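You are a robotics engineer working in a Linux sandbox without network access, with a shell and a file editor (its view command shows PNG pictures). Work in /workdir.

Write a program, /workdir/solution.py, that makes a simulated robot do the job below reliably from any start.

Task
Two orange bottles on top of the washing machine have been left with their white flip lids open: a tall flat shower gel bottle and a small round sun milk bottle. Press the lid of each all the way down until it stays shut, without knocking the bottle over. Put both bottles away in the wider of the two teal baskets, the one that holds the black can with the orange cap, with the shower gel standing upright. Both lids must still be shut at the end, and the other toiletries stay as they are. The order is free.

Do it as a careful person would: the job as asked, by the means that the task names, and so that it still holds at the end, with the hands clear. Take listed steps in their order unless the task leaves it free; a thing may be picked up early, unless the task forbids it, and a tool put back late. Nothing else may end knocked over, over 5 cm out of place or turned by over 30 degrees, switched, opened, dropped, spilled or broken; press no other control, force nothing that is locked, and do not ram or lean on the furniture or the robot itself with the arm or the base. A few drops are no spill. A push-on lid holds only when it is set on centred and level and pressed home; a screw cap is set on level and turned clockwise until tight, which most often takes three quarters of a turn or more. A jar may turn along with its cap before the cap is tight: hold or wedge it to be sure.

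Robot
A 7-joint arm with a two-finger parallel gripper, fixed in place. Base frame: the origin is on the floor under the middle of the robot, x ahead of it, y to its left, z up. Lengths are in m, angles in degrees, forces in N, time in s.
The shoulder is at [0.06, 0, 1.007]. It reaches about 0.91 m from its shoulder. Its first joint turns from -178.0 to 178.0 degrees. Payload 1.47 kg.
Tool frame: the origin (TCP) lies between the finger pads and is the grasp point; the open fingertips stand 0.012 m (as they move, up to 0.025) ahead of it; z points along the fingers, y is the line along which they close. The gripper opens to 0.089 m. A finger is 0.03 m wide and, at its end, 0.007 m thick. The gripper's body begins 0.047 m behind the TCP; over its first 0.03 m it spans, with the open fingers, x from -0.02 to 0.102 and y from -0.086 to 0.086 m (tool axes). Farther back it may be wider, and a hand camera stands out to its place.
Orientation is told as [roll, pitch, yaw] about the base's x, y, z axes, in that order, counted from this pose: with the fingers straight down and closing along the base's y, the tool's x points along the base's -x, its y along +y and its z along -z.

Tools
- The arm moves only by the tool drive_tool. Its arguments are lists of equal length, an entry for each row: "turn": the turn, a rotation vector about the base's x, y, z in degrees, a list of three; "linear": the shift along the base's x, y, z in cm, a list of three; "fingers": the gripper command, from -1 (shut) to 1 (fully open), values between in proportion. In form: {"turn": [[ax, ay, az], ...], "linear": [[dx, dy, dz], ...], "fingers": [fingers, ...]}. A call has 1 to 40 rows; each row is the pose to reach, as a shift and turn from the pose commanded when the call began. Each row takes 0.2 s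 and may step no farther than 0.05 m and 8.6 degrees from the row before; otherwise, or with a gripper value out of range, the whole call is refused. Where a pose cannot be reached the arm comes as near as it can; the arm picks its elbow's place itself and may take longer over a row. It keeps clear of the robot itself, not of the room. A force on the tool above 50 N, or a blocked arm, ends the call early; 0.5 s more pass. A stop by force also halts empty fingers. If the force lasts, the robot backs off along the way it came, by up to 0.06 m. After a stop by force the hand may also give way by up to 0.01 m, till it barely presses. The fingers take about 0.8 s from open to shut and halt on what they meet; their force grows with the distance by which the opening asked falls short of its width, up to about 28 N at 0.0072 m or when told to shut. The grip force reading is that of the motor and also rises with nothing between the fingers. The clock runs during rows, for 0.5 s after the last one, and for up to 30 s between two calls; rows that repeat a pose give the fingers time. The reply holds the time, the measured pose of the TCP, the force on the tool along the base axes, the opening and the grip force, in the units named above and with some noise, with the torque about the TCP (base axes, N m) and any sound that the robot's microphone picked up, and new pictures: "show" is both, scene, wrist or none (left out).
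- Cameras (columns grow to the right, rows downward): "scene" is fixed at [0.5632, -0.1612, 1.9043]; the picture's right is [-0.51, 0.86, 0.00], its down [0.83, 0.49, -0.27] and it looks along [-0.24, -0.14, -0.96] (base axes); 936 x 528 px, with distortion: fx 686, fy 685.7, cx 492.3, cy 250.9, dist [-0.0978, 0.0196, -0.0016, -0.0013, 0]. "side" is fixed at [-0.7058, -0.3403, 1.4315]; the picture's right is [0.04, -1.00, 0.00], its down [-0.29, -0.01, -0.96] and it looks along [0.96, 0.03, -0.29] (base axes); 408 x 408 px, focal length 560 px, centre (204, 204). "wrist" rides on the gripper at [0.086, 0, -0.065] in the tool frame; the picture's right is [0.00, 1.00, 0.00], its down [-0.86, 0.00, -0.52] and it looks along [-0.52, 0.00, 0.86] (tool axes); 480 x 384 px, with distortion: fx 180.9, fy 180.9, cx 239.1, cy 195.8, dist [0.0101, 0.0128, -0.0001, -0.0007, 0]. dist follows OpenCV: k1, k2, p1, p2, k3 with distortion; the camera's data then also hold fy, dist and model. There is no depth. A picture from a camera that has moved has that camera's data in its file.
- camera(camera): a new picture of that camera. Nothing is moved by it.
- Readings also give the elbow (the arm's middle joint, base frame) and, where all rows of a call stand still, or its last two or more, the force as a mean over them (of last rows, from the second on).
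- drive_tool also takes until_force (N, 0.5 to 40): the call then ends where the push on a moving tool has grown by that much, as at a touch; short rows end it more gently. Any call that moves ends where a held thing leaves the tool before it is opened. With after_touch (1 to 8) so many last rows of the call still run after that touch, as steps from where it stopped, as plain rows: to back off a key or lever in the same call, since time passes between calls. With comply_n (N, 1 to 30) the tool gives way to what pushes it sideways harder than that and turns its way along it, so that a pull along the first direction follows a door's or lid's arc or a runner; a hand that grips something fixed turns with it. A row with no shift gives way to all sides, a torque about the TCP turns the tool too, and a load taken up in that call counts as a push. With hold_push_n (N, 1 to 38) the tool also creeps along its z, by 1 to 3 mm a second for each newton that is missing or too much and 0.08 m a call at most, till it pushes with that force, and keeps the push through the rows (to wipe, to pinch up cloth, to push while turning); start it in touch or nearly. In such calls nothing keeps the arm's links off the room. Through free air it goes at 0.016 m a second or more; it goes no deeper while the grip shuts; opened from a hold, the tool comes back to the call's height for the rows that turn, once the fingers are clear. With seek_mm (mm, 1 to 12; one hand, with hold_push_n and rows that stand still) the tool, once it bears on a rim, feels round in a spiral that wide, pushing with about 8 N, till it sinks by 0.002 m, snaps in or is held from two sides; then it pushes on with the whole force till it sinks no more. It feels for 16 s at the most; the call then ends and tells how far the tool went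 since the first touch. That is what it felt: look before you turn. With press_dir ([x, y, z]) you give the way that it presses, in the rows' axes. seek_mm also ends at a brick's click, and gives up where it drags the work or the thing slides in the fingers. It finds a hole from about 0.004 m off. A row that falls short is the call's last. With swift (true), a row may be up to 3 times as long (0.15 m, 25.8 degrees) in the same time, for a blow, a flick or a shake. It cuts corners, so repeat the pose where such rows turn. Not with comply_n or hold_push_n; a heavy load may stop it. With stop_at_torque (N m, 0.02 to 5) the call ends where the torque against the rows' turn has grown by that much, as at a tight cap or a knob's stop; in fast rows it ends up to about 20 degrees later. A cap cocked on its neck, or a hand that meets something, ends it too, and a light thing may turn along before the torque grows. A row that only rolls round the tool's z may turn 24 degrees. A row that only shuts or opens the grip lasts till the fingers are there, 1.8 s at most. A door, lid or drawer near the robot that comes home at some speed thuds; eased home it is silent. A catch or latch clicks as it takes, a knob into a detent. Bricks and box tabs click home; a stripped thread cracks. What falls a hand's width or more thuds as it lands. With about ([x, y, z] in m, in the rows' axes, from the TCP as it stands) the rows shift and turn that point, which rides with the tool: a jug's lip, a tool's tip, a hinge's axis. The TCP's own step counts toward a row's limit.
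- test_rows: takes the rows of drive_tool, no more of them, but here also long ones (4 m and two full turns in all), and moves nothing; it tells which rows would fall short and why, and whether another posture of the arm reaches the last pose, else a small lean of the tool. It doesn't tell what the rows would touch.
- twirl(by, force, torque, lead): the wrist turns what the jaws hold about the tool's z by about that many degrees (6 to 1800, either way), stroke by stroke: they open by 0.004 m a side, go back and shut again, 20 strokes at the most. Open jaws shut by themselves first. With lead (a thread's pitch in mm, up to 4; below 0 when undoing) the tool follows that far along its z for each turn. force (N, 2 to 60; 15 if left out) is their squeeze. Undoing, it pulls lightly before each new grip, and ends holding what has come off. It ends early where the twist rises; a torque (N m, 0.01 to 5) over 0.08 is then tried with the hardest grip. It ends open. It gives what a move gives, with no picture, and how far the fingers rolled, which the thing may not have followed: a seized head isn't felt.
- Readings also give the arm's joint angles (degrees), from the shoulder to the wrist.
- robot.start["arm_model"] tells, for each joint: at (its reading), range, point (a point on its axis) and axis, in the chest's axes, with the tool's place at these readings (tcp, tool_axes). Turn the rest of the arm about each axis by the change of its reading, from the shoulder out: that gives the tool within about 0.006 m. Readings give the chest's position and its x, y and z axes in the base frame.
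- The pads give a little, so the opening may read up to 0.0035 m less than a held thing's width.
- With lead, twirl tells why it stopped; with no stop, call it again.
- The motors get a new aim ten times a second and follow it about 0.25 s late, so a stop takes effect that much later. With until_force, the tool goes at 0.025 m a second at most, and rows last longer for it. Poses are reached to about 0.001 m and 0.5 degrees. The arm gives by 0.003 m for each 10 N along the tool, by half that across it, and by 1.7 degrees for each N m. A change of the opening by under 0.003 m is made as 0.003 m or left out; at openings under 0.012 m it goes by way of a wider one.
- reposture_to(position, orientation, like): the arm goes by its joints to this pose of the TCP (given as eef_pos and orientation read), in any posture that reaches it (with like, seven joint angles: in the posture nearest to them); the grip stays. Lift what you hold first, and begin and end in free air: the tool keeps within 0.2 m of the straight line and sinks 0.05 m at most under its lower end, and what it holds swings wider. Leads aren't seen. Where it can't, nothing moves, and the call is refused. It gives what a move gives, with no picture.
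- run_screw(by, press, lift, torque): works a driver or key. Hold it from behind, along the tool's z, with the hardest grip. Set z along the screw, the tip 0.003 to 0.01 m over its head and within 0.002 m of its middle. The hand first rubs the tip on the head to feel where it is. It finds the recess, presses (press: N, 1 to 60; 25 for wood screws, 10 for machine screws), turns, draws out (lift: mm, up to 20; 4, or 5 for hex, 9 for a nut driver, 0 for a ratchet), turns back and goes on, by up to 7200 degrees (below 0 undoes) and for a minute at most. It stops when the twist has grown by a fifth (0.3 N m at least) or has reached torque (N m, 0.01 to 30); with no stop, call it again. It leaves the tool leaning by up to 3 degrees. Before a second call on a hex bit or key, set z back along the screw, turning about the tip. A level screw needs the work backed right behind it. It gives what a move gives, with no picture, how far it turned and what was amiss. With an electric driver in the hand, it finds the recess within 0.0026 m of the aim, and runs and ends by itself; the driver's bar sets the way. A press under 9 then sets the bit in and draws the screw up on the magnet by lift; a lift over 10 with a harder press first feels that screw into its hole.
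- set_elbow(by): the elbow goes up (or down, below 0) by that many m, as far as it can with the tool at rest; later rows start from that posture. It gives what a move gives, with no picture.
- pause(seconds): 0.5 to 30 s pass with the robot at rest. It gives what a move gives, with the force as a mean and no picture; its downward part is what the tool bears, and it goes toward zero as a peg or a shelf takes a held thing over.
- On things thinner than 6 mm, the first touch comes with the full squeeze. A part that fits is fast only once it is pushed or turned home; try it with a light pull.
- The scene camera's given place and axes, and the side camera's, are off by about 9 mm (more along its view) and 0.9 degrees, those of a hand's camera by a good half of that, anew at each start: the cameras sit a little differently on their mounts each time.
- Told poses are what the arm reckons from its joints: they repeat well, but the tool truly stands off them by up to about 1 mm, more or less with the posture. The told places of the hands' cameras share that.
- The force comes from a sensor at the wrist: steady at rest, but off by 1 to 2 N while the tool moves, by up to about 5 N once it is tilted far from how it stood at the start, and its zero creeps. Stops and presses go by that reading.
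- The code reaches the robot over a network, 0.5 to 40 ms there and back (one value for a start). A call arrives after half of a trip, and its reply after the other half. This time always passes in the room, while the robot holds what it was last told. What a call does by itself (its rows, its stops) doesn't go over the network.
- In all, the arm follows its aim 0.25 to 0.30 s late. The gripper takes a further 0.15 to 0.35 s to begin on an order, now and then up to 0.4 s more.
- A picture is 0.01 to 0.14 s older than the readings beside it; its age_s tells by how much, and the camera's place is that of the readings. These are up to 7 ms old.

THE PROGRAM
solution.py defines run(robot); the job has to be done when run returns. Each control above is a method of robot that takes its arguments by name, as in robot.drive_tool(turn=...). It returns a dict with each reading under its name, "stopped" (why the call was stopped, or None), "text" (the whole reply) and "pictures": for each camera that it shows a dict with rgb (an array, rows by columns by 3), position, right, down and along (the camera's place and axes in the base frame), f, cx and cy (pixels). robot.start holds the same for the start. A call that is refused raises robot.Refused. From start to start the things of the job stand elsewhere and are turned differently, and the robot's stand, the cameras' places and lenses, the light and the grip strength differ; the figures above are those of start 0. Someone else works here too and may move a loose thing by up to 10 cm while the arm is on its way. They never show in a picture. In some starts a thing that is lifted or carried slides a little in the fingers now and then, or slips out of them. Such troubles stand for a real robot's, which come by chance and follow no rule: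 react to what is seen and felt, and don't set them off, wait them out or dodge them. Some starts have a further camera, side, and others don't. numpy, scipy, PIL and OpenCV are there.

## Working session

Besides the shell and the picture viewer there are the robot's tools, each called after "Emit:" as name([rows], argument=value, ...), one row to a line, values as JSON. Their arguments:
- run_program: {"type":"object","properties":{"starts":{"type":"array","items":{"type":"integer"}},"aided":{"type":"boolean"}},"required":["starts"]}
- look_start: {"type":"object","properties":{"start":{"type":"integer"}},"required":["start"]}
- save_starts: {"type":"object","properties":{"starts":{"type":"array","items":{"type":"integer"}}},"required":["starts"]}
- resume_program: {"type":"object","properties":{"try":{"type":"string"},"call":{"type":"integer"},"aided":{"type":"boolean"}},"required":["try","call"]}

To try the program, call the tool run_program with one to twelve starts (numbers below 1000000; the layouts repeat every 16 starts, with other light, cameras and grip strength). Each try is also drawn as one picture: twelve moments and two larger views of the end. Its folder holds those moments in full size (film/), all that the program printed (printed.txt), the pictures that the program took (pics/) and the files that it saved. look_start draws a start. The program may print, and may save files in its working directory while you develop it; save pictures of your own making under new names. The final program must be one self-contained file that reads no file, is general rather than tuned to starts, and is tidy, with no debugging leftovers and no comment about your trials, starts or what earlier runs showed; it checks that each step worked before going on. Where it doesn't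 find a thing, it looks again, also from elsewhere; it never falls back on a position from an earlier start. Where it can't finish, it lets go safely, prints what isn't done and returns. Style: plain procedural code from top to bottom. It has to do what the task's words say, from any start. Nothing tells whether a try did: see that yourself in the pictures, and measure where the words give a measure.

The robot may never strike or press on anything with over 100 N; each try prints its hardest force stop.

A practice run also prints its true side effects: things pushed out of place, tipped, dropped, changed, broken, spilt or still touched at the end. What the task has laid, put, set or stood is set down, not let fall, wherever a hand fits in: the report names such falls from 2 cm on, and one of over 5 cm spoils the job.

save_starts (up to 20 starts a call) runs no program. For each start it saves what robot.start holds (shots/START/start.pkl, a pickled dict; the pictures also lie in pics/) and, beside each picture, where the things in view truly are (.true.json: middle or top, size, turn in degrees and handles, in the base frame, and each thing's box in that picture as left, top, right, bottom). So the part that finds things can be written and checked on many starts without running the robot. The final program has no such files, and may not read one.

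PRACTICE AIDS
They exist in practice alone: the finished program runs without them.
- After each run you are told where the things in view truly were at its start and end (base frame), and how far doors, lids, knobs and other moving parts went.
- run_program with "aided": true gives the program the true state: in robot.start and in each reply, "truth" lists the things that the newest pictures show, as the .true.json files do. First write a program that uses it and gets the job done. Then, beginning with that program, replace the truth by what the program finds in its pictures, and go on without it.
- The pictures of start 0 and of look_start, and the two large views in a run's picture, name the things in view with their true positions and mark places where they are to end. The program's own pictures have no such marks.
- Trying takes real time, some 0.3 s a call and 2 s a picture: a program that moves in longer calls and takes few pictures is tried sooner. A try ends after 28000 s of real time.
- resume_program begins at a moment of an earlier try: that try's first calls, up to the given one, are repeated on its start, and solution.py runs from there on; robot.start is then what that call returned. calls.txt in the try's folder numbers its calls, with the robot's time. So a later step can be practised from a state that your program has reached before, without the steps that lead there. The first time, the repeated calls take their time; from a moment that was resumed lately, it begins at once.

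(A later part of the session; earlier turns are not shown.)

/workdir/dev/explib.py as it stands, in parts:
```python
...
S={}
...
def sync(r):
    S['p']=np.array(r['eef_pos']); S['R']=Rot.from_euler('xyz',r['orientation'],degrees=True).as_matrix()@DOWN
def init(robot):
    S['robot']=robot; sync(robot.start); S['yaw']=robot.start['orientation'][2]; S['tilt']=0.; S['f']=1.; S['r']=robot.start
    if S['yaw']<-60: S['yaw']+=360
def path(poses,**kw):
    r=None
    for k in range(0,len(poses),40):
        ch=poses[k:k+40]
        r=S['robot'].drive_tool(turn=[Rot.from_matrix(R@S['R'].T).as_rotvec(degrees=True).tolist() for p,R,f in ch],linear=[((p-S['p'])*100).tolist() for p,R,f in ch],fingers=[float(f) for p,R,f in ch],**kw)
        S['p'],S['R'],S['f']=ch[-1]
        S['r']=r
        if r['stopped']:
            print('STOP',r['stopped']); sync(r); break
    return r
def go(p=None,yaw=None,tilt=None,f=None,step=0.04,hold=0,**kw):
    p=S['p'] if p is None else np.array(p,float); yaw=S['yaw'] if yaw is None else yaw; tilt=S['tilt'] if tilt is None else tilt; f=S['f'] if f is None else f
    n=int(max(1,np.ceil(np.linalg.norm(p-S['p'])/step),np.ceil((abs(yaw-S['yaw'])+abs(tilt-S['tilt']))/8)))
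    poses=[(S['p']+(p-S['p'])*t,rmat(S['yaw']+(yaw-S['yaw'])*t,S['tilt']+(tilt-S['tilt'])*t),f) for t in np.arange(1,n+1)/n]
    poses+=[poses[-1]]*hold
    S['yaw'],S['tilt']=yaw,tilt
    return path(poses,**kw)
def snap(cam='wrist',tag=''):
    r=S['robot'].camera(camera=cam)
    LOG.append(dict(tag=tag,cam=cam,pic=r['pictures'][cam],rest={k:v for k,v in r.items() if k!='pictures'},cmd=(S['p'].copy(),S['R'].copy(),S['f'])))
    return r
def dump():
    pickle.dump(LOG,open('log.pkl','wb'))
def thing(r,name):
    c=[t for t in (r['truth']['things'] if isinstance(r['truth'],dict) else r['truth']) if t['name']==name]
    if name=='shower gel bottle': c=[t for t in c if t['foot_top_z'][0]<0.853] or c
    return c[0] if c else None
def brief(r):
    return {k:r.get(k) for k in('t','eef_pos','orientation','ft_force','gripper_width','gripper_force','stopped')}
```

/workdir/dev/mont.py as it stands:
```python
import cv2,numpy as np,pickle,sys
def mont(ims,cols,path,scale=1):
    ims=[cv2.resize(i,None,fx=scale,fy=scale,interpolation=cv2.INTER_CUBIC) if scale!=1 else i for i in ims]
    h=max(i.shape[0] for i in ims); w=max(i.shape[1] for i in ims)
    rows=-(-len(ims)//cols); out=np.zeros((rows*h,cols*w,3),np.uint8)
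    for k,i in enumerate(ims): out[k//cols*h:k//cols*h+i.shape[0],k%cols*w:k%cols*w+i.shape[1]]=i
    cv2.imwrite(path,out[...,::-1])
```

View /tmp/a.png

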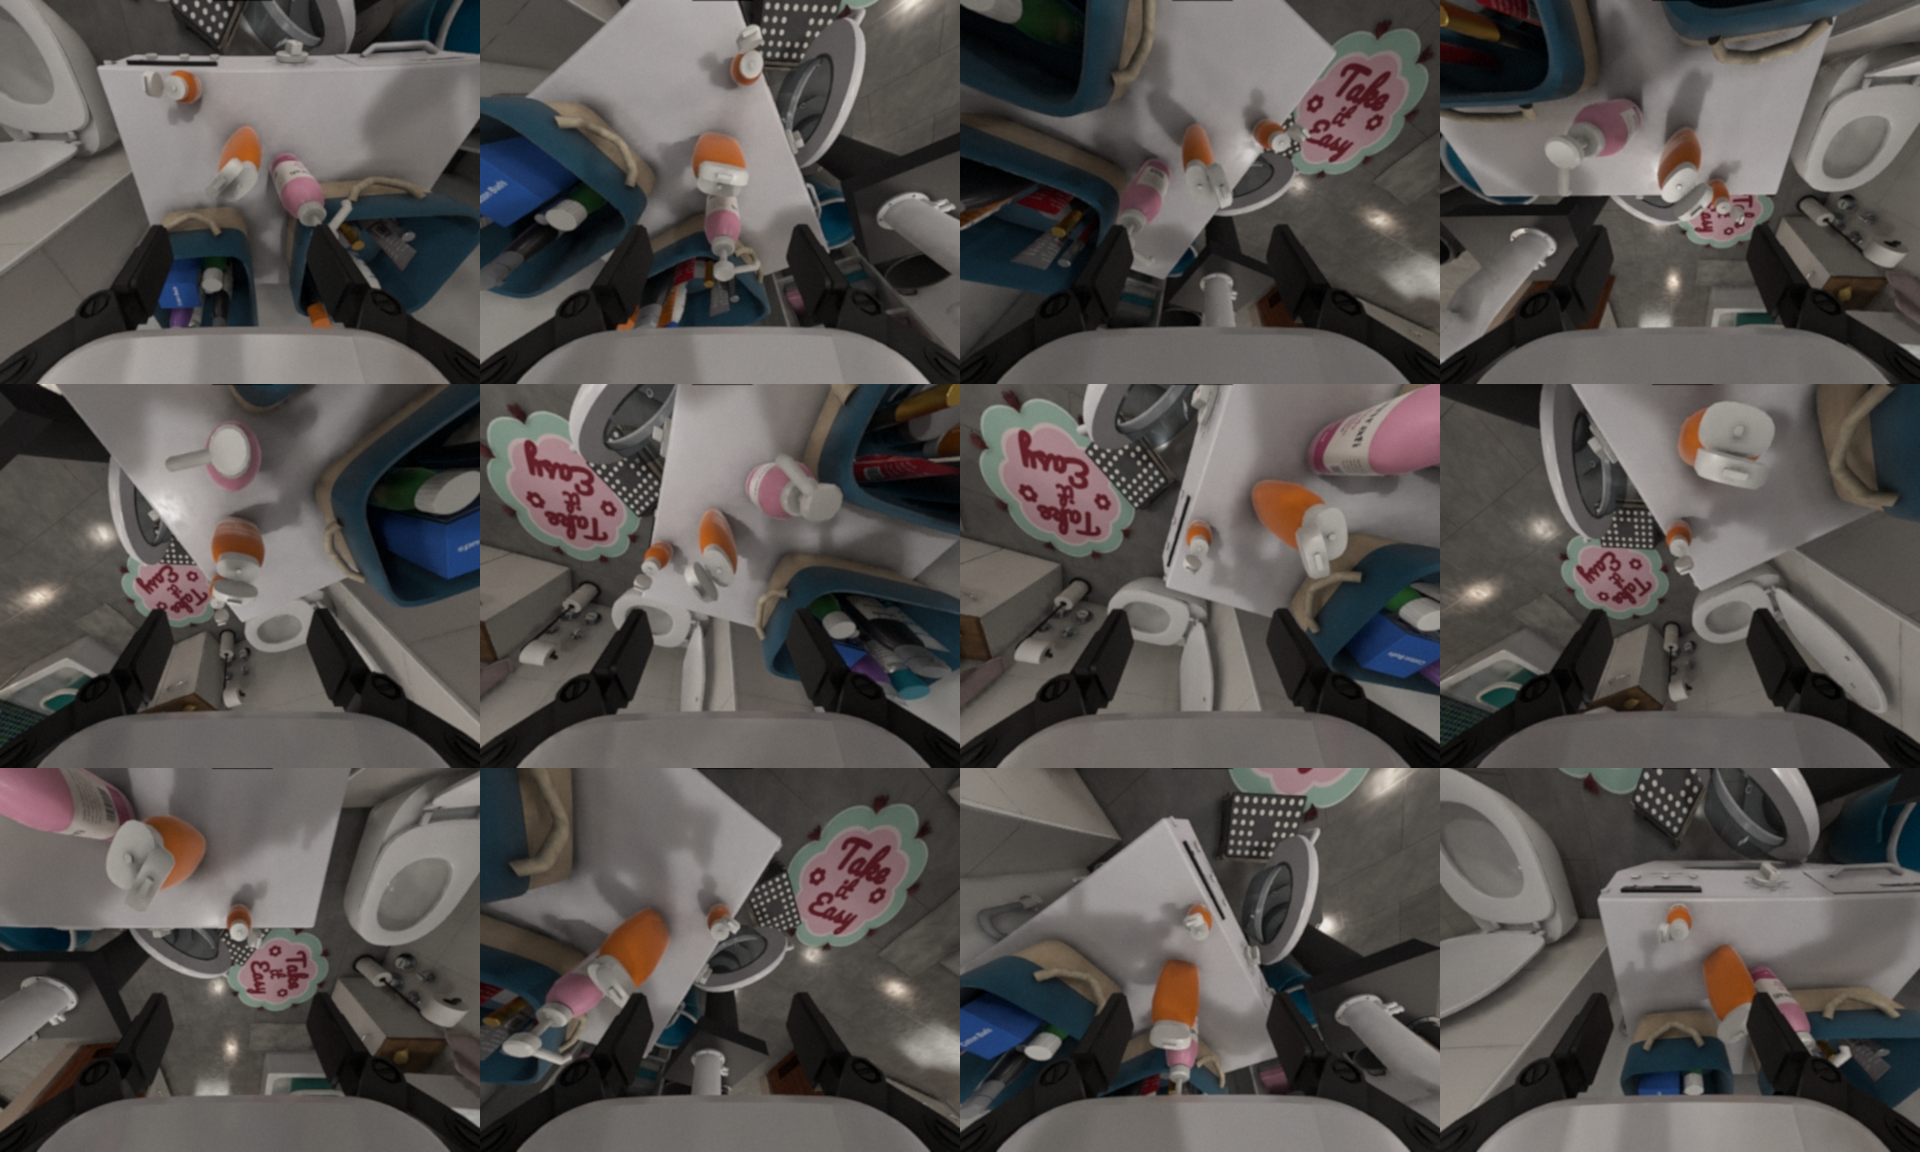

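View /tmp/b.png

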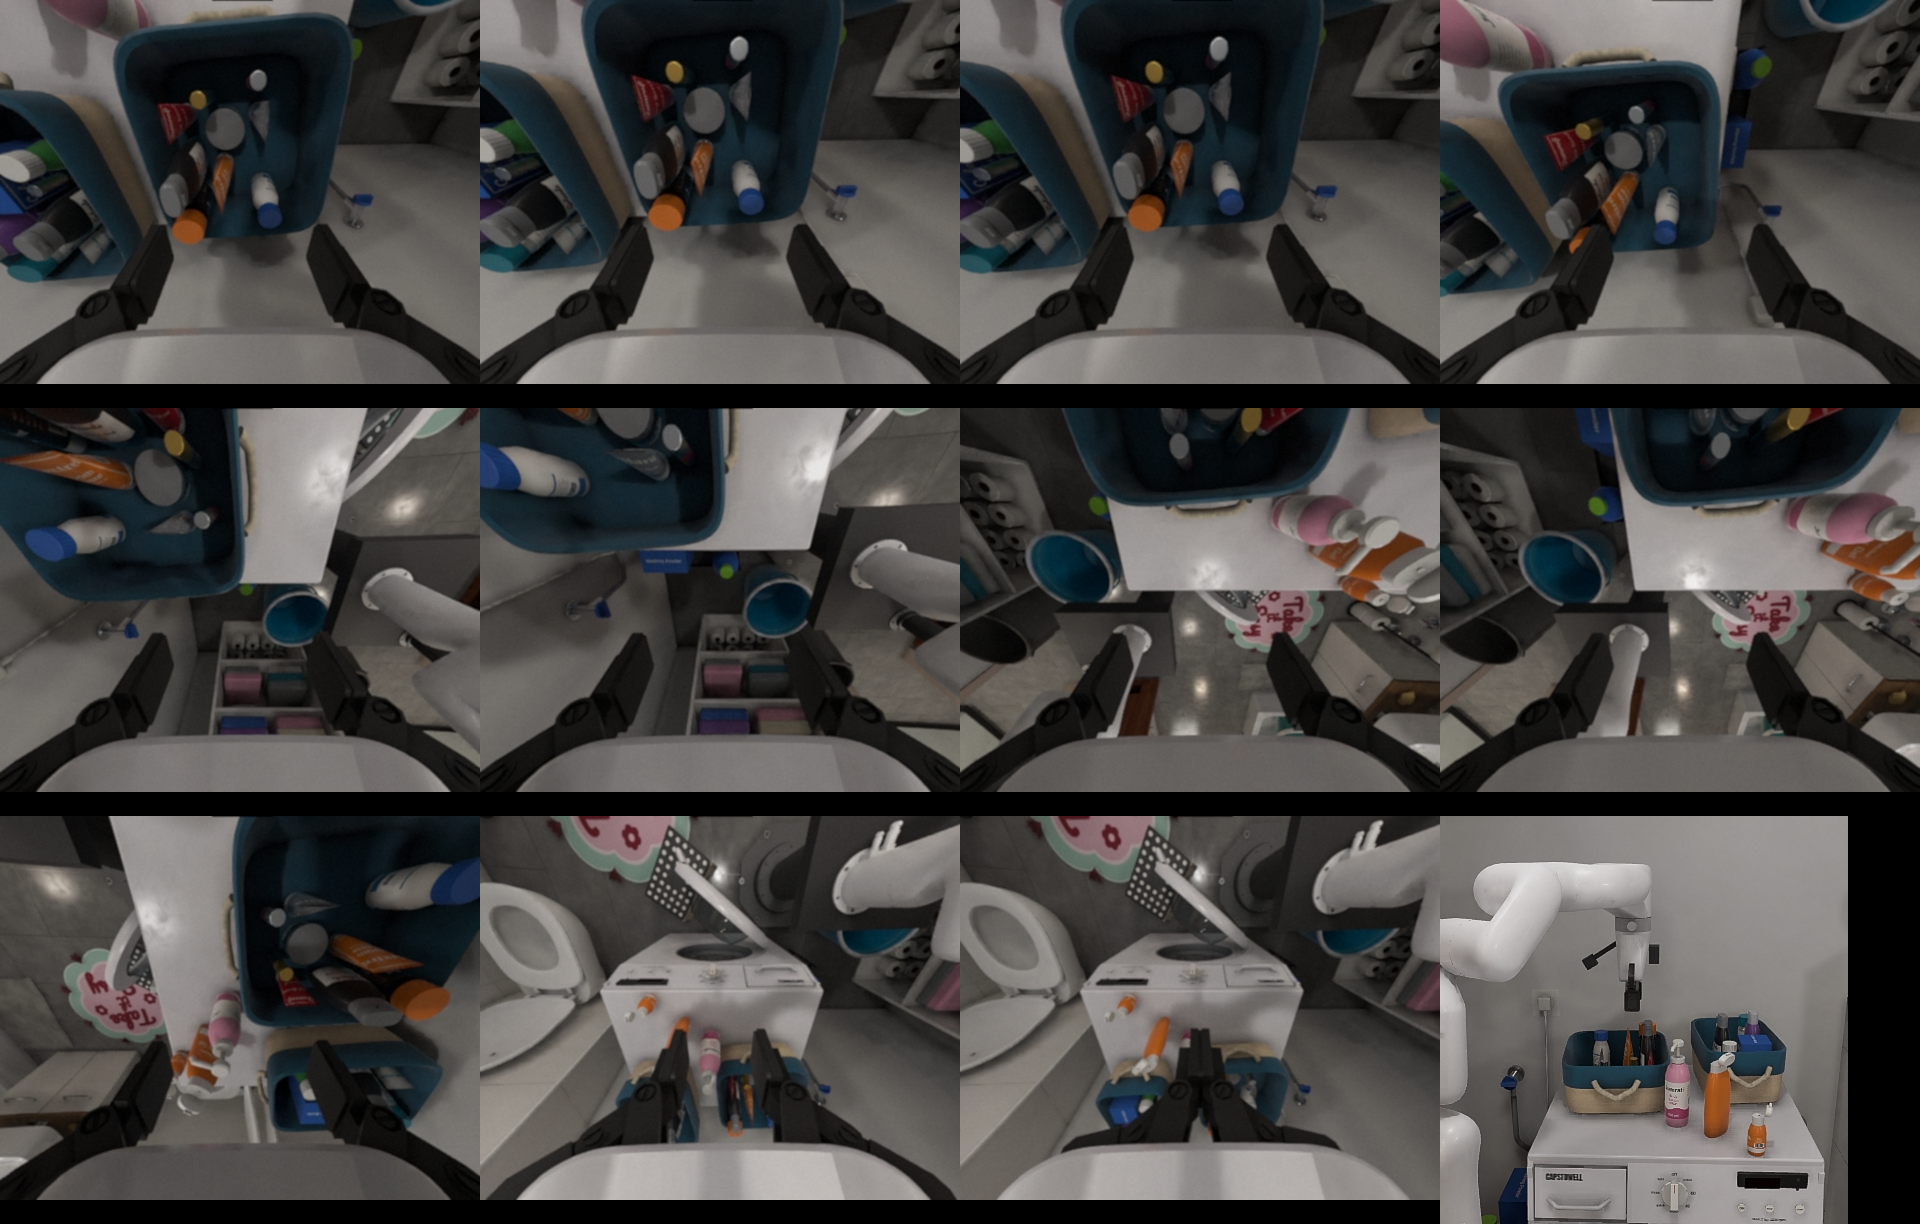

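```bash
cd /workdir/dev && cat > e2.py <<'E'
def state(r,lid,bot):
    l=thing(r,lid); b=thing(r,bot)
    return (l and l['now'], b and (b['centre'],b['tilt'],b['yaw']))
def close(robot,lid,bot,L0):
    piv=np.array(L0['pivot']); ax=np.array(L0['axis']); u=piv-np.array(L0['centre']); u[2]=0; u/=np.linalg.norm(u)
    u2=np.cross(ax,[0,0,1]); u=u2*np.sign(u2@u); u/=np.linalg.norm(u)
    yaw=np.degrees(np.arctan2(-u[1],-u[0]))%360
    if yaw>290: yaw-=180
    def P(a,h): return piv+u*(a-0.015)+[0,0,h+0.025]
    p=P(-0.028,0.019)
    go([S['p'][0],S['p'][1],1.12]); go([p[0],p[1],1.12],yaw,f=-1,hold=3)
    go(p,hold=2); snap(tag='pre'); snap('side',tag='pre')
    for a in (-0.018,-0.014,-0.010,-0.005,0,0.005,0.012,0.02,0.027):
        r=go(P(a,0.019),step=0.003,hold=2); q=snap('side',tag='sw'); q=snap(tag='sw')
        print(a,r['eef_pos'],r['mean force'],state(q,lid,bot))
    for h in (0.016,0.014,0.013,0.012,0.011,0.010,0.009,0.008,0.007,0.006):
        r=go(P(0.027,h),step=0.003,hold=2); q=snap(tag='pr')
        print(h,r['eef_pos'],r['mean force'],r['ft_torque'],state(q,lid,bot),[l for l in r['text'].split('\n') if 'sound' in l or 'click' in l or 'heard' in l])
        if r['stopped'] or r['mean force'][2]>25: break
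    r=go(P(0.027,0.06),hold=2); q=snap(tag='after'); print(state(q,lid,bot)); snap('side',tag='after')
def run(robot):
    init(robot)
    st=robot.start
    close(robot,'peach shower gel flip lid','shower gel bottle',thing(st,'peach shower gel flip lid'))
    close(robot,'travel sun milk flip lid','travel bottle',thing(st,'travel sun milk flip lid'))
    dump()
E
cat explib.py e2.py > ../solution.py
```

```text
(no output)
```

Emit:
run_program(starts=[8], aided=true)

```text
start 8: the program ran to its end; ended at 69 s after 110 calls; force stops 0; side effects: gel on the floor; picture: runs/003_start8/film.png
truly, at the start (base frame, m): peach shower gel flip lid middle [0.378, -0.419, 1.024], turned to 100.0 degrees (shut 0.0, open 150.0); travel sun milk flip lid middle [0.32, -0.606, 0.944], turned to 100.0 degrees (shut 0.0, open 150.0); shower gel bottle middle [0.359, -0.424, 0.931], turned -75.0 degrees; big teal basket top [0.556, -0.175, 0.856], turned -176.0 degrees; travel bottle middle [0.317, -0.586, 0.891], turned -171.0 degrees; rose body lotion pump middle [0.393, -0.32, 1.037], slid to -0.0 (shut 0.0, open 0.012); lotion bottle middle [0.399, -0.322, 0.929], turned -110.0 degrees; mascara cap middle [0.485, -0.221, 0.949], turned -175.0 degrees; mascara cap middle [0.466, -0.154, 0.949], turned -177.0 degrees; cedar shower gel flip lid middle [0.584, -0.251, 1.025], turned to -0.0 degrees (shut 0.0, open 150.0)
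truly, at the end (base frame, m): travel sun milk flip lid middle [0.32, -0.606, 0.944], turned to 100.0 degrees (shut 0.0, open 150.0); shower gel bottle middle [-0.464, -0.252, 0.018], turned 114.0 degrees; big teal basket top [0.556, -0.175, 0.856], turned -176.0 degrees; travel bottle middle [0.317, -0.586, 0.891], turned -171.0 degrees; rose body lotion pump middle [0.393, -0.32, 1.037], slid to -0.0 (shut 0.0, open 0.012); lotion bottle middle [0.399, -0.322, 0.929], turned -110.0 degrees; toner bottle cap middle [0.563, -0.453, 0.975], turned 162.0 degrees; toner bottle middle [0.563, -0.453, 0.919], turned 162.0 degrees; extra rinse button middle [0.271, -0.505, 0.753], slid to -0.0 (shut 0.0, open 0.003); washer power button middle [0.271, -0.45, 0.753], slid to -0.0 (shut 0.0, open 0.003); washer start button middle [0.27, -0.565, 0.753], slid to -0.0 (shut 0.0, open 0.003); cotton bud box middle [0.593, -0.518, 0.921], turned -179.0 degrees; mascara cap middle [0.602, -0.464, 0.949], turned -169.0 degrees; mascara tube middle [0.602, -0.464, 0.896], turned -169.0 degrees; programme dial middle [0.269, -0.315, 0.78], turned to 0.0 degrees (shut 0.0, open 315.0); face scrub tube middle [0.511, -0.262, 0.918], turned -176.0 degrees
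truly, parts that move: peach shower gel flip lid turns from 0 (shut) to 150 (open) degrees: 100 at the start, 11.3 to 117.5 on the way, 11.3 at the end; travel sun milk flip lid turns from 0 (shut) to 150 (open) degrees: 100 at the start, 100 to 100 on the way, 100 at the end; rose body lotion pump slides from 0 (shut) to 12 (open) mm: -0 at the start, -0 to -0 on the way, -0 at the end; cedar shower gel flip lid turns from 0 (shut) to 150 (open) degrees: -0 at the start, -0 to -0 on the way, -0 at the end; programme dial turns from 0 (shut) to 315 (open) degrees: 0 at the start, 0 to 0 on the way, 0 at the end; washer power button slides from 0 (shut) to 3 (open) mm: -0 at the start, -0 to -0 on the way, -0 at the end; cedar shower gel flip lid turns from 0 (shut) to 150 (open) degrees: -0 at the start, -0 to -0 on the way, -0 at the end; cedar shower gel flip lid turns from 0 (shut) to 150 (open) degrees: -0 at the start, -0 to -0 on the way, -0 at the end
 1.0458] [-0.19, -0.07, 0.13] [0.01, -0.02, 0.0] (11.3, ([-0.464, -0.252, 0.018], 91, 114.0)) []
0.007 [0.3587, -0.4236, 1.0447] [-0.19, 0.03, 0.24] [0.02, -0.02, 0.0] (11.3, ([-0.464, -0.252, 0.018], 91, 114.0)) []
0.006 [0.3587, -0.4238, 1.0439] [-0.03, -0.05, 0.21] [-0.01, 0.01, 0.0] (11.3, ([-0.464, -0.252, 0.018], 91, 114.0)) []
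(11.3, ([-0.464, -0.252, 0.018], 91, 114.0))
-0.018 [0.3371, -0.5406, 0.9754] [-0.38, -0.06, -0.11] (100.0, ([0.317, -0.586, 0.891], 0, -171.0))
-0.014 [0.3365, -0.5367, 0.9756] [-0.31, -0.22, -0.04] (100.0, ([0.317, -0.586, 0.891], 0, -171.0))
-0.01 [0.3358, -0.5322, 0.9754] [-0.31, 0.05, 0.09] (100.0, ([0.317, -0.586, 0.891], 0, -171.0))
-0.005 [0.3354, -0.5275, 0.9759] [-0.29, -0.17, 0.11] (100.0, ([0.317, -0.586, 0.891], 0, -171.0))
0 [0.3344, -0.5222, 0.9757] [-0.26, -0.09, -0.12] (100.0, ([0.317, -0.586, 0.891], 0, -171.0))
0.005 [0.334, -0.5175, 0.9758] [-0.2, -0.05, 0.1] (100.0, ([0.317, -0.586, 0.891], 0, -171.0))
0.012 [0.3326, -0.5113, 0.9755] [-0.29, -0.05, -0.06] (100.0, ([0.317, -0.586, 0.891], 0, -171.0))
0.02 [0.3317, -0.5033, 0.9758] [-0.37, 0.01, -0.06] (100.0, ([0.317, -0.586, 0.891], 0, -171.0))
0.027 [0.3304, -0.4959, 0.9759] [-0.3, -0.04, -0.25] (100.0, ([0.317, -0.586, 0.891], 0, -171.0))
0.016 [0.3304, -0.4959, 0.9728] [-0.4, -0.16, 0.16] [0.01, -0.06, 0.0] (100.0, ([0.317, -0.586, 0.891], 0, -171.0)) []
0.014 [0.3304, -0.496, 0.9709] [-0.24, -0.01, 0.23] [0.01, -0.06, 0.0] (100.0, ([0.317, -0.586, 0.891], 0, -171.0)) []
0.013 [0.3304, -0.4957, 0.9698] [-0.15, -0.12, 0.25] [0.01, -0.01, 0.0] (100.0, ([0.317, -0.586, 0.891], 0, -171.0)) []
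0.012 [0.3303, -0.4959, 0.969] [-0.18, -0.25, 0.23] [0.04, 0.0, 0.0] (100.0, ([0.317, -0.586, 0.891], 0, -171.0)) []
0.011 [0.3302, -0.4957, 0.9676] [-0.23, -0.18, 0.16] [0.0, -0.02, 0.01] (100.0, ([0.317, -0.586, 0.891], 0, -171.0)) []
0.01 [0.3305, -0.4959, 0.9667] [-0.29, 0.03, 0.23] [-0.03, -0.04, 0.01] (100.0, ([0.317, -0.586, 0.891], 0, -171.0)) []
0.009 [0.3305, -0.4959, 0.9658] [-0.44, 0.0, 0.26] [-0.02, -0.06, 0.0] (100.0, ([0.317, -0.586, 0.891], 0, -171.0)) []
0.008 [0.3304, -0.4961, 0.9647] [-0.37, 0.05, 0.18] [-0.02, -0.05, 0.01] (100.0, ([0.317, -0.586, 0.891], 0, -171.0)) []
0.007 [0.3304, -0.4958, 0.9635] [-0.28, 0.01, 0.15] [-0.03, -0.04, 0.0] (100.0, ([0.317, -0.586, 0.891], 0, -171.0)) []
0.006 [0.3305, -0.496, 0.9626] [-0.39, 0.01, 0.04] [-0.01, -0.06, 0.0] (100.0, ([0.317, -0.586, 0.891], 0, -171.0)) []
(100.0, ([0.317, -0.586, 0.891], 0, -171.0))
```

```bash
cd /workdir; head -12 runs/003_start8/printed.txt; head -30 runs/003_start8/calls.txt | cut -c1-200; cd dev;  python3 -c "
from mont import *
L=pickle.load(open('../runs/003_start8/log.pkl','rb'))
W=[l['pic']['rgb'][100:330,120:360] for l in L if l['cam']=='wrist'][:6]
Sd=[l['pic']['rgb'][150:380,140:380] for l in L if l['cam']=='side'][:6]
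mont(W+Sd,6,'/tmp/a.png',1.3)
"
```

```text
-0.018 [0.4023, -0.4122, 1.0568] [-0.17, 0.08, -0.03] (100.0, ([0.359, -0.424, 0.931], 0, -75.0))
-0.014 [0.3979, -0.4132, 1.0567] [-0.15, 0.14, 0.04] (100.0, ([0.359, -0.424, 0.931], 0, -75.0))
-0.01 [0.3943, -0.4146, 1.0571] [0.29, 0.18, 0.66] (102.4, ([0.357, -0.425, 0.931], 1, -75.0))
-0.005 [0.3895, -0.416, 1.0572] [-0.06, 0.24, 0.39] (106.8, ([0.354, -0.426, 0.932], 3, -75.0))
0 [0.3847, -0.4171, 1.0568] [-0.08, 0.01, 0.08] (113.0, ([0.351, -0.426, 0.932], 6, -75.0))
0.005 [0.3799, -0.4186, 1.0571] [-0.18, 0.21, 0.09] (115.0, ([0.349, -0.427, 0.932], 7, -75.0))
0.012 [0.3734, -0.4201, 1.0569] [-0.16, 0.18, 0.06] (117.5, ([0.345, -0.428, 0.933], 10, -75.0))
0.02 [0.3653, -0.422, 1.0571] [-0.29, 0.11, -0.22] (116.9, ([0.168, -0.466, 0.733], 150, -118.0))
0.027 [0.3587, -0.4237, 1.0569] [-0.17, 0.23, 0.01] (11.3, ([-0.464, -0.252, 0.018], 91, 114.0))
0.016 [0.3586, -0.4237, 1.0535] [-0.31, 0.22, 0.02] [-0.03, -0.04, 0.01] (11.3, ([-0.464, -0.252, 0.018], 91, 114.0)) []
0.014 [0.3588, -0.4239, 1.0516] [-0.21, 0.0, -0.11] [0.01, -0.05, 0.0] (11.3, ([-0.464, -0.252, 0.018], 91, 114.0)) []
0.013 [0.3587, -0.4236, 1.0507] [-0.17, 0.02, -0.13] [-0.02, -0.03, 0.0] (11.3, ([-0.464, -0.252, 0.018], 91, 114.0)) []
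1 1.4 s drive_tool
2 4.0 s drive_tool
3 5.4 s drive_tool
4 5.4 s camera
5 5.5 s camera
6 7.3 s drive_tool
7 7.3 s camera
8 7.3 s camera
9 8.7 s drive_tool
10 8.8 s camera
11 8.8 s camera
12 10.2 s drive_tool
13 10.2 s camera
14 10.2 s camera
15 11.6 s drive_tool
16 11.7 s camera
17 11.7 s camera
18 13.1 s drive_tool
19 13.1 s camera
20 13.2 s camera
21 14.6 s drive_tool
22 14.6 s camera
23 14.7 s camera
24 16.2 s drive_tool
25 16.3 s camera
26 16.3 s camera
27 17.9 s drive_tool
28 17.9 s camera
29 18.0 s camera
30 19.6 s drive_tool
```

View /tmp/a.png

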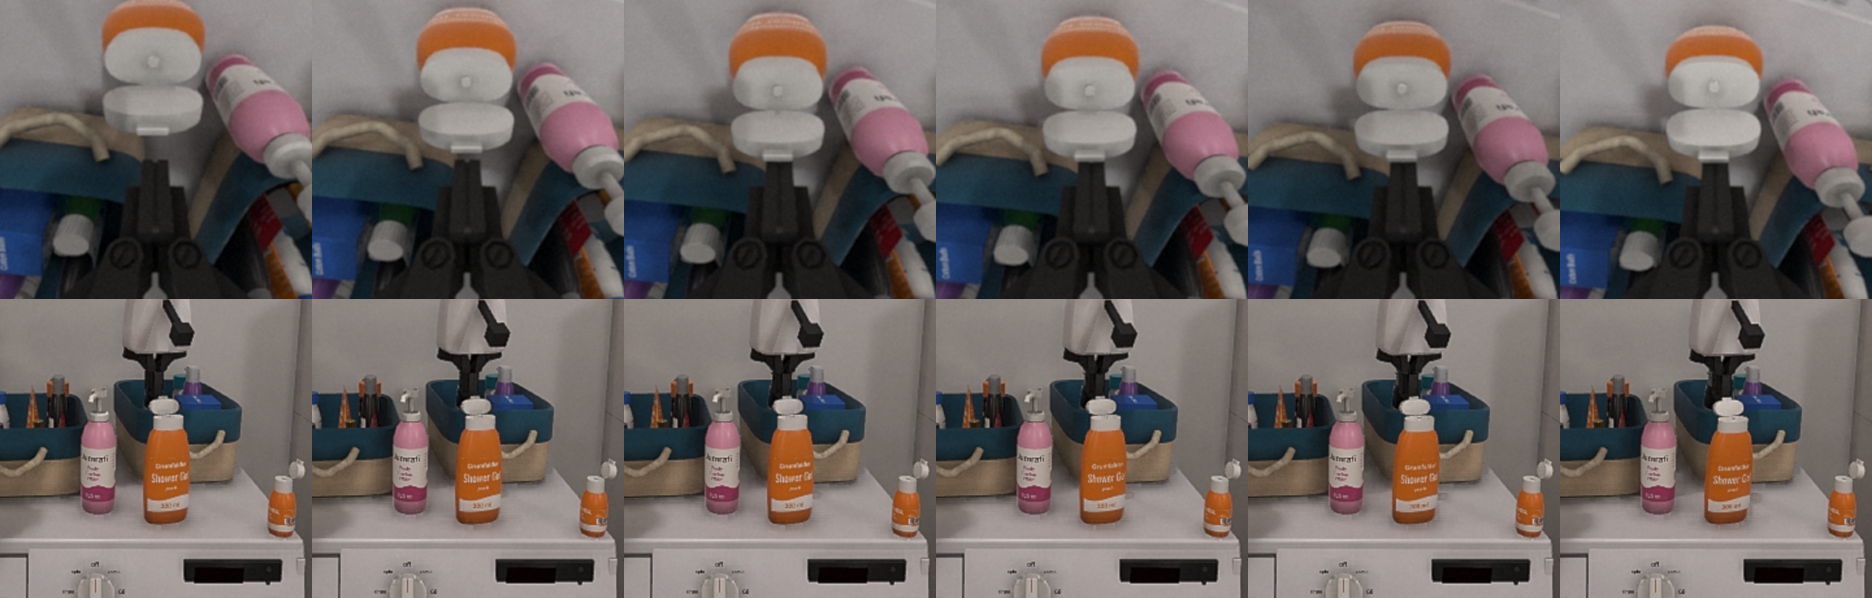

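```bash
cd /workdir/dev && python3 - <<'E'
s=open('explib.py').read()
s=s.replace("""        if r['stopped']:
""","""        if np.linalg.norm(np.array(r['eef_pos'])-S['p'])>0.004 and abs(r['ft_force'][2])<2 and not r['stopped']:
            print('SHORT',S['p'],r['eef_pos']); sync(r)
        if r['stopped']:
""")
open('explib.py','w').write(s)
E
cat > e2.py <<'E'
def state(r,lid,bot):
    l=thing(r,lid); b=thing(r,bot)
    return (l and l['now'], b and (b['centre'],b['tilt'],b['yaw']))
def close(robot,lid,bot,L0):
    piv=np.array(L0['pivot']); ax=np.array(L0['axis']); u=piv-np.array(L0['centre']); u[2]=0; u/=np.linalg.norm(u)
    u2=np.cross(ax,[0,0,1]); u=u2*np.sign(u2@u); u/=np.linalg.norm(u)
    yaw=np.degrees(np.arctan2(-u[1],-u[0]))%360
    if yaw>290: yaw-=180
    def P(a,h): return piv+u*(a/1000-0.015)+[0,0,h/1000+0.025]
    p=P(-28,8)
    go([S['p'][0],S['p'][1],1.10]); go([p[0]-0.03,p[1]+0.05,1.08],yaw,f=-1,hold=3); go([p[0],p[1],p[2]+0.04]);
    go(p,hold=2); snap(tag='pre'); snap('side',tag='pre')
    for a,h in ((-22,9),(-18,11),(-15,13.5),(-12,16),(-9,18),(-5,20),(0,21.5),(5,22),(10,21),(15,19.5),(21,19.5),(27,19.5),(27,25),(27,32)):
        r=go(P(a,h),step=0.003,hold=2); q=snap('side',tag='sw'); q=snap(tag='sw')
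        print(a,h,r['mean force'],state(q,lid,bot))
    for h in (20,16,14,13,12,11,10,9,8,7,6,5,4,3,2):
        r=go(P(27,h),step=0.003,hold=2); q=snap(tag='pr')
        print(h,r['eef_pos'],r['mean force'],r['ft_torque'],state(q,lid,bot),[l for l in r['text'].split('\n') if 'sound' in l or 'click' in l or 'heard' in l])
        if r['stopped'] or r['mean force'][2]>30: break
    r=go(P(27,60),hold=2); q=snap(tag='after'); print(state(q,lid,bot)); snap('side',tag='after')
def run(robot):
    init(robot)
    st=robot.start
    close(robot,'peach shower gel flip lid','shower gel bottle',thing(st,'peach shower gel flip lid'))
    close(robot,'travel sun milk flip lid','travel bottle',thing(st,'travel sun milk flip lid'))
    dump()
E
cat explib.py e2.py > ../solution.py
```

```text
(no output)
```

Emit:
run_program(starts=[14], aided=true)

```text
start 14: the program ran to its end; ended at 95 s after 162 calls; force stops 0; side effects: travel on the floor; picture: runs/004_start14/film.png
truly, at the start (base frame, m): peach shower gel flip lid middle [0.345, -0.348, 1.024], turned to 100.0 degrees (shut 0.0, open 150.0); travel sun milk flip lid middle [0.341, -0.546, 0.944], turned to 100.0 degrees (shut 0.0, open 150.0); shower gel bottle middle [0.364, -0.344, 0.931], turned 101.0 degrees; big teal basket top [0.52, -0.096, 0.856], turned -176.0 degrees; travel bottle middle [0.336, -0.527, 0.891], turned -164.0 degrees; rose body lotion pump middle [0.357, -0.241, 1.037], slid to -0.0 (shut 0.0, open 0.012); lotion bottle middle [0.363, -0.243, 0.929], turned -110.0 degrees; toner bottle cap middle [0.527, -0.374, 0.975], turned 162.0 degrees; washer power button middle [0.271, -0.4, 0.753], slid to -0.0 (shut 0.0, open 0.003); extra rinse button middle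 [0.271, -0.455, 0.753], slid to -0.0 (shut 0.0, open 0.003)
truly, at the end (base frame, m): peach shower gel flip lid middle [0.34, -0.349, 1.015], turned to 142.2 degrees (shut 0.0, open 150.0); shower gel bottle middle [0.364, -0.344, 0.931], turned 101.0 degrees; big teal basket top [0.52, -0.096, 0.856], turned -176.0 degrees; travel bottle middle [0.156, -0.874, 0.017], turned -112.0 degrees; toner bottle cap middle [0.527, -0.374, 0.975], turned 162.0 degrees; cotton bud box middle [0.557, -0.439, 0.921], turned -179.0 degrees; toner bottle middle [0.527, -0.374, 0.919], turned 162.0 degrees; washer start button middle [0.271, -0.515, 0.753], slid to -0.0 (shut 0.0, open 0.003); mascara cap middle [0.566, -0.385, 0.949], turned -169.0 degrees; extra rinse button middle [0.271, -0.455, 0.753], slid to -0.0 (shut 0.0, open 0.003); rose body lotion pump middle [0.357, -0.241, 1.037], slid to -0.0 (shut 0.0, open 0.012); mascara tube middle [0.566, -0.385, 0.896], turned -169.0 degrees; lotion bottle middle [0.363, -0.243, 0.929], turned -110.0 degrees; washer power button middle [0.271, -0.4, 0.753], slid to -0.0 (shut 0.0, open 0.003); storage basket middle [0.595, -0.396, 0.92], turned -174.0 degrees; volume conditioner flip lid middle [0.638, -0.445, 1.03], turned to -0.0 degrees (shut 0.0, open 150.0)
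truly, parts that move: peach shower gel flip lid turns from 0 (shut) to 150 (open) degrees: 100 at the start, 85.4 to 142.2 on the way, 142.2 at the end; travel sun milk flip lid turns from 0 (shut) to 150 (open) degrees: 100 at the start, 99.5 to 140.2 on the way, 140.2 at the end; rose body lotion pump slides from 0 (shut) to 12 (open) mm: -0 at the start, -0 to -0 on the way, -0 at the end; washer power button slides from 0 (shut) to 3 (open) mm: -0 at the start, -0 to -0 on the way, -0 at the end; extra rinse button slides from 0 (shut) to 3 (open) mm: -0 at the start, -0 to -0 on the way, -0 at the end; programme dial turns from 0 (shut) to 315 (open) degrees: 0 at the start, 0 to 0 on the way, 0 at the end; washer start button slides from 0 (shut) to 3 (open) mm: -0 at the start, -0 to -0 on the way, -0 at the end; cedar shower gel flip lid turns from 0 (shut) to 150 (open) degrees: -0 at the start, -0 to -0 on the way, -0 at the end
8 [0.0, -0.05, 0.2] (100.0, ([0.335, -0.524, 0.892], 4, -164.0))
-5 20 [-0.01, -0.11, 0.17] (100.0, ([0.334, -0.523, 0.893], 7, -164.0))
0 21.5 [0.21, 0.09, 0.3] (100.0, ([0.334, -0.521, 0.893], 9, -164.0))
5 22 [-0.05, -0.01, 0.21] (100.0, ([0.333, -0.519, 0.893], 12, -164.0))
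10 21 [-0.01, 0.06, 0.09] (100.0, ([0.333, -0.517, 0.894], 14, -164.0))
15 19.5 [0.06, -0.18, 0.2] (100.0, ([0.332, -0.515, 0.894], 18, -164.0))
21 19.5 [0.02, 0.07, 0.16] (100.0, ([0.331, -0.512, 0.894], 21, -164.0))
27 19.5 [0.07, -0.01, 0.19] (99.5, ([0.27, -0.478, 0.849], 127, -17.0))
27 25 [0.05, 0.1, 0.19] (140.2, ([0.156, -0.874, 0.017], 96, -84.0))
27 32 [-0.07, -0.02, 0.19] (140.2, ([0.156, -0.874, 0.017], 96, -112.0))
20 [0.3355, -0.5257, 0.9778] [-0.1, -0.11, 0.18] [0.0, -0.01, 0.01] (140.2, ([0.156, -0.874, 0.017], 96, -112.0)) []
16 [0.3354, -0.5257, 0.9738] [-0.06, -0.01, 0.24] [0.0, 0.0, 0.01] (140.2, ([0.156, -0.874, 0.017], 96, -112.0)) []
14 [0.3353, -0.5258, 0.9721] [0.04, -0.11, 0.26] [0.0, -0.01, 0.01] (140.2, ([0.156, -0.874, 0.017], 96, -112.0)) []
13 [0.3352, -0.5259, 0.9711] [0.01, 0.11, 0.26] [-0.02, -0.03, 0.01] (140.2, ([0.156, -0.874, 0.017], 96, -112.0)) []
12 [0.3352, -0.5256, 0.9699] [0.04, 0.06, 0.13] [-0.03, 0.02, 0.01] (140.2, ([0.156, -0.874, 0.017], 96, -112.0)) []
11 [0.3353, -0.5256, 0.969] [-0.03, 0.03, 0.22] [0.0, -0.05, 0.01] (140.2, ([0.156, -0.874, 0.017], 96, -112.0)) []
10 [0.3353, -0.5258, 0.9679] [-0.09, -0.01, 0.31] [0.01, -0.02, 0.0] (140.2, ([0.156, -0.874, 0.017], 96, -112.0)) []
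9 [0.3353, -0.5257, 0.9669] [0.06, 0.03, 0.45] [-0.01, -0.02, 0.01] (140.2, ([0.156, -0.874, 0.017], 96, -112.0)) []
8 [0.3351, -0.5258, 0.9656] [0.02, 0.03, 0.44] [0.0, -0.01, 0.01] (140.2, ([0.156, -0.874, 0.017], 96, -112.0)) []
7 [0.3349, -0.5258, 0.9647] [0.03, 0.09, 0.39] [0.0, 0.03, 0.01] (140.2, ([0.156, -0.874, 0.017], 96, -112.0)) []
6 [0.3353, -0.5258, 0.9638] [0.05, 0.04, 0.52] [-0.06, -0.03, 0.0] (140.2, ([0.156, -0.874, 0.017], 96, -112.0)) []
5 [0.3353, -0.5258, 0.9625] [0.07, -0.08, 0.46] [0.0, 0.02, 0.0] (140.2, ([0.156, -0.874, 0.017], 96, -112.0)) []
4 [0.335, -0.5257, 0.9616] [-0.06, -0.09, 0.44] [0.02, 0.0, 0.01] (140.2, ([0.156, -0.874, 0.017], 96, -112.0)) []
3 [0.3352, -0.5258, 0.9605] [-0.03, -0.05, 0.23] [-0.02, -0.03, 0.0] (140.2, ([0.156, -0.874, 0.017], 96, -112.0)) []
2 [0.3352, -0.5257, 0.9596] [-0.01, -0.09, 0.3] [-0.01, 0.0, 0.0] (140.2, ([0.156, -0.874, 0.017], 96, -112.0)) []
(140.2, ([0.156, -0.874, 0.017], 96, -112.0))
```

```bash
cd /workdir; cat $(ls -d runs/* | tail -1)/printed.txt | head -45
```

```text
-22 9 [-0.13, -0.07, -0.14] (100.0, ([0.364, -0.344, 0.931], 0, 101.0))
-18 11 [0.09, 0.08, 0.05] (100.0, ([0.364, -0.344, 0.931], 0, 101.0))
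-15 13.5 [-0.18, 0.06, 0.1] (99.9, ([0.364, -0.344, 0.931], 0, 101.0))
-12 16 [-0.23, 0.0, 0.05] (93.4, ([0.364, -0.344, 0.931], 0, 101.0))
-9 18 [-0.09, 0.0, 0.09] (87.4, ([0.365, -0.344, 0.931], 1, 101.0))
-5 20 [-0.01, -0.12, 0.12] (86.0, ([0.366, -0.344, 0.931], 2, 101.0))
0 21.5 [-0.1, 0.13, 0.11] (85.9, ([0.368, -0.343, 0.932], 3, 101.0))
5 22 [-0.06, 0.08, 0.12] (85.9, ([0.37, -0.343, 0.932], 5, 101.0))
10 21 [-0.05, 0.04, -0.01] (85.9, ([0.373, -0.342, 0.932], 6, 101.0))
15 19.5 [0.17, 0.03, 0.25] (85.9, ([0.375, -0.342, 0.932], 8, 101.0))
21 19.5 [0.21, 0.17, 0.08] (85.9, ([0.378, -0.341, 0.933], 10, 101.0))
27 19.5 [-0.07, 0.09, 0.29] (85.9, ([0.38, -0.341, 0.933], 12, 101.0))
27 25 [0.06, 0.07, 0.2] (85.9, ([0.38, -0.341, 0.933], 11, 101.0))
27 32 [0.07, -0.06, 0.25] (85.4, ([0.37, -0.343, 0.932], 4, 101.0))
20 [0.3638, -0.3434, 1.0573] [-0.22, -0.01, 0.46] [0.0, -0.03, 0.0] (141.5, ([0.369, -0.343, 0.932], 4, 101.0)) []
16 [0.3639, -0.3434, 1.054] [-0.01, -0.09, 0.2] [0.01, -0.03, 0.02] (141.5, ([0.367, -0.344, 0.932], 2, 101.0)) []
14 [0.3639, -0.343, 1.0519] [0.0, -0.03, 0.12] [-0.01, 0.0, 0.01] (141.5, ([0.366, -0.344, 0.931], 1, 101.0)) []
13 [0.3638, -0.3431, 1.051] [0.03, -0.12, 0.1] [-0.01, -0.01, 0.01] (141.5, ([0.364, -0.344, 0.931], 0, 101.0)) []
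12 [0.3639, -0.343, 1.0499] [-0.03, -0.06, 0.19] [-0.01, -0.02, 0.01] (141.5, ([0.364, -0.344, 0.931], 0, 101.0)) []
11 [0.3637, -0.3431, 1.0488] [0.05, 0.07, 0.22] [0.02, 0.04, 0.01] (141.5, ([0.364, -0.344, 0.931], 0, 101.0)) []
10 [0.3639, -0.3429, 1.0477] [0.09, -0.15, 0.28] [0.05, 0.03, 0.01] (141.5, ([0.364, -0.344, 0.931], 0, 101.0)) []
9 [0.3638, -0.3429, 1.047] [-0.07, -0.04, 0.25] [-0.01, 0.0, 0.0] (141.5, ([0.364, -0.344, 0.931], 0, 101.0)) []
8 [0.3638, -0.343, 1.0458] [0.08, 0.04, 0.29] [-0.04, 0.01, -0.01] (141.5, ([0.364, -0.344, 0.931], 0, 101.0)) []
7 [0.3638, -0.343, 1.0447] [0.13, 0.11, 0.28] [-0.03, 0.04, 0.0] (141.5, ([0.364, -0.344, 0.931], 0, 101.0)) []
6 [0.364, -0.3427, 1.0439] [0.06, 0.18, 0.07] [-0.06, 0.01, 0.0] (141.5, ([0.364, -0.344, 0.931], 0, 101.0)) []
5 [0.3638, -0.3428, 1.0428] [0.08, 0.24, 0.11] [-0.1, -0.02, 0.0] (141.5, ([0.364, -0.344, 0.931], 0, 101.0)) []
4 [0.3639, -0.343, 1.0416] [-0.02, 0.14, 0.24] [-0.01, -0.01, 0.01] (141.5, ([0.364, -0.344, 0.931], 0, 101.0)) []
3 [0.3638, -0.343, 1.0407] [0.11, 0.02, 0.21] [0.03, -0.04, 0.0] (141.5, ([0.364, -0.344, 0.931], 0, 101.0)) []
2 [0.3639, -0.3427, 1.0397] [0.18, 0.03, 0.65] [-0.01, 0.0, 0.01] (142.2, ([0.364, -0.344, 0.931], 0, 101.0)) []
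(142.2, ([0.364, -0.344, 0.931], 0, 101.0))
-22 9 [-0.09, 0.17, 0.22] (100.0, ([0.336, -0.527, 0.891], 0, -164.0))
-18 11 [0.14, 0.14, 0.36] (100.0, ([0.336, -0.527, 0.891], 0, -164.0))
-15 13.5 [0.06, -0.09, 0.42] (100.0, ([0.336, -0.527, 0.891], 1, -164.0))
-12 16 [-0.01, 0.02, 0.19] (100.0, ([0.335, -0.525, 0.892], 3, -164.0))
-9 18 [0.0, -0.05, 0.2] (100.0, ([0.335, -0.524, 0.892], 4, -164.0))
-5 20 [-0.01, -0.11, 0.17] (100.0, ([0.334, -0.523, 0.893], 7, -164.0))
0 21.5 [0.21, 0.09, 0.3] (100.0, ([0.334, -0.521, 0.893], 9, -164.0))
5 22 [-0.05, -0.01, 0.21] (100.0, ([0.333, -0.519, 0.893], 12, -164.0))
10 21 [-0.01, 0.06, 0.09] (100.0, ([0.333, -0.517, 0.894], 14, -164.0))
15 19.5 [0.06, -0.18, 0.2] (100.0, ([0.332, -0.515, 0.894], 18, -164.0))
21 19.5 [0.02, 0.07, 0.16] (100.0, ([0.331, -0.512, 0.894], 21, -164.0))
27 19.5 [0.07, -0.01, 0.19] (99.5, ([0.27, -0.478, 0.849], 127, -17.0))
27 25 [0.05, 0.1, 0.19] (140.2, ([0.156, -0.874, 0.017], 96, -84.0))
27 32 [-0.07, -0.02, 0.19] (140.2, ([0.156, -0.874, 0.017], 96, -112.0))
20 [0.3355, -0.5257, 0.9778] [-0.1, -0.11, 0.18] [0.0, -0.01, 0.01] (140.2, ([0.156, -0.874, 0.017], 96, -112.0)) []
```

```bash
cd /workdir/dev && cat >> explib.py <<'E'
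def tipz(w): return 0.012+np.sqrt(0.055**2-(w/2-0.0089)**2)-0.04204
def fcmd(w): return w/0.0888*2-1
def state(r,lid,bot):
    l=thing(r,lid); b=thing(r,bot)
    return (l and l['now'], b and (b['centre'],b['tilt'],b['yaw']))
def sounds(r): return [l for l in r['text'].split('\n') if 'sound' in l or 'click' in l or 'heard' in l]
E
cat > e3.py <<'E'
def close(robot,lid,bot,L0,W):
    piv=np.array(L0['pivot']); ax=np.array(L0['axis']); u=piv-np.array(L0['centre']); u[2]=0; u/=np.linalg.norm(u)
    u2=np.cross(ax,[0,0,1]); u=u2*np.sign(u2@u); u/=np.linalg.norm(u)
    ez=np.array([0,0,1.])
    yaw=np.degrees(np.arctan2(-u[1],-u[0]))%360
    sg=1
    if yaw>290: yaw-=180; sg=-1
    def pose(psi,psi0):
        d=np.radians(psi-psi0); p0=np.radians(psi0)
        back=np.array([np.sin(p0),np.cos(p0)]); fw=np.array([np.cos(p0),-np.sin(p0)])
        T=np.array([-0.0077,0.0118])-0.006*back-0.005*fw+tipz(W)*back
        T=np.array([[np.cos(d),np.sin(d)],[-np.sin(d),np.cos(d)]])@T
        return piv+u*T[0]+ez*T[1]
    def tl(psi): return -sg*psi
    psi0=-25
    p=pose(psi0,psi0)
    go([S['p'][0],S['p'][1],1.11]); go([p[0],p[1],1.10],yaw,f=fcmd(W+0.02),hold=1)
    go(tilt=tl(psi0)); print('back axis',-S['R'][:,2],'u',u)
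    go(p-S['R'][:,2]*0.04)
    r=go(p,step=0.01,hold=2); q=snap(tag='pre'); snap('side',tag='pre'); print(brief(r),state(q,lid,bot))
    r=go(f=fcmd(W-0.006),hold=5); q=snap(tag='grip'); print(brief(r),state(q,lid,bot))
    for psi in (-15,-5,5,15,25,32):
        r=go(pose(psi,psi0),tilt=tl(psi),hold=2); q=snap('side',tag='sw'); q=snap(tag='sw')
        print(psi,r['mean force'],r['gripper_width'],state(q,lid,bot))
    r=go(f=fcmd(W+0.02),hold=5); q=snap(tag='rel'); print(brief(r),state(q,lid,bot))
    go(S['p']-S['R'][:,2]*0.04)
    def P(a,h): return piv+u*(a/1000)+[0,0,h/1000+tipz(0)]
    r=go(P(2,45),tilt=0,f=-1,hold=3); q=snap(tag='half');print(brief(r),state(q,lid,bot))
    for a,h in ((1,30),(1,27),(1,25),(3,23),(6,20),(9,17),(11,15),(12,14),(12,13),(12,12),(12,11),(12,10),(12,9),(12,8),(12,7),(12,6),(12,5),(12,4),(12,3),(12,2)):
        r=go(P(a,h),step=0.003,hold=2); q=snap(tag='pr')
        print(a,h,round((r['eef_pos'][2]-piv[2]-tipz(0))*1000,1),r['mean force'],r['ft_torque'],state(q,lid,bot),sounds(r))
        if r['stopped'] or r['mean force'][2]>25: break
    r=go(P(12,60),hold=2); q=snap(tag='after'); print(state(q,lid,bot)); snap('side',tag='after')
def run(robot):
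    init(robot)
    st=robot.start
    close(robot,'peach shower gel flip lid','shower gel bottle',thing(st,'peach shower gel flip lid'),0.044)
    close(robot,'travel sun milk flip lid','travel bottle',thing(st,'travel sun milk flip lid'),0.024)
    dump()
E
cat explib.py e3.py > ../solution.py
```

```text
(no output)
```

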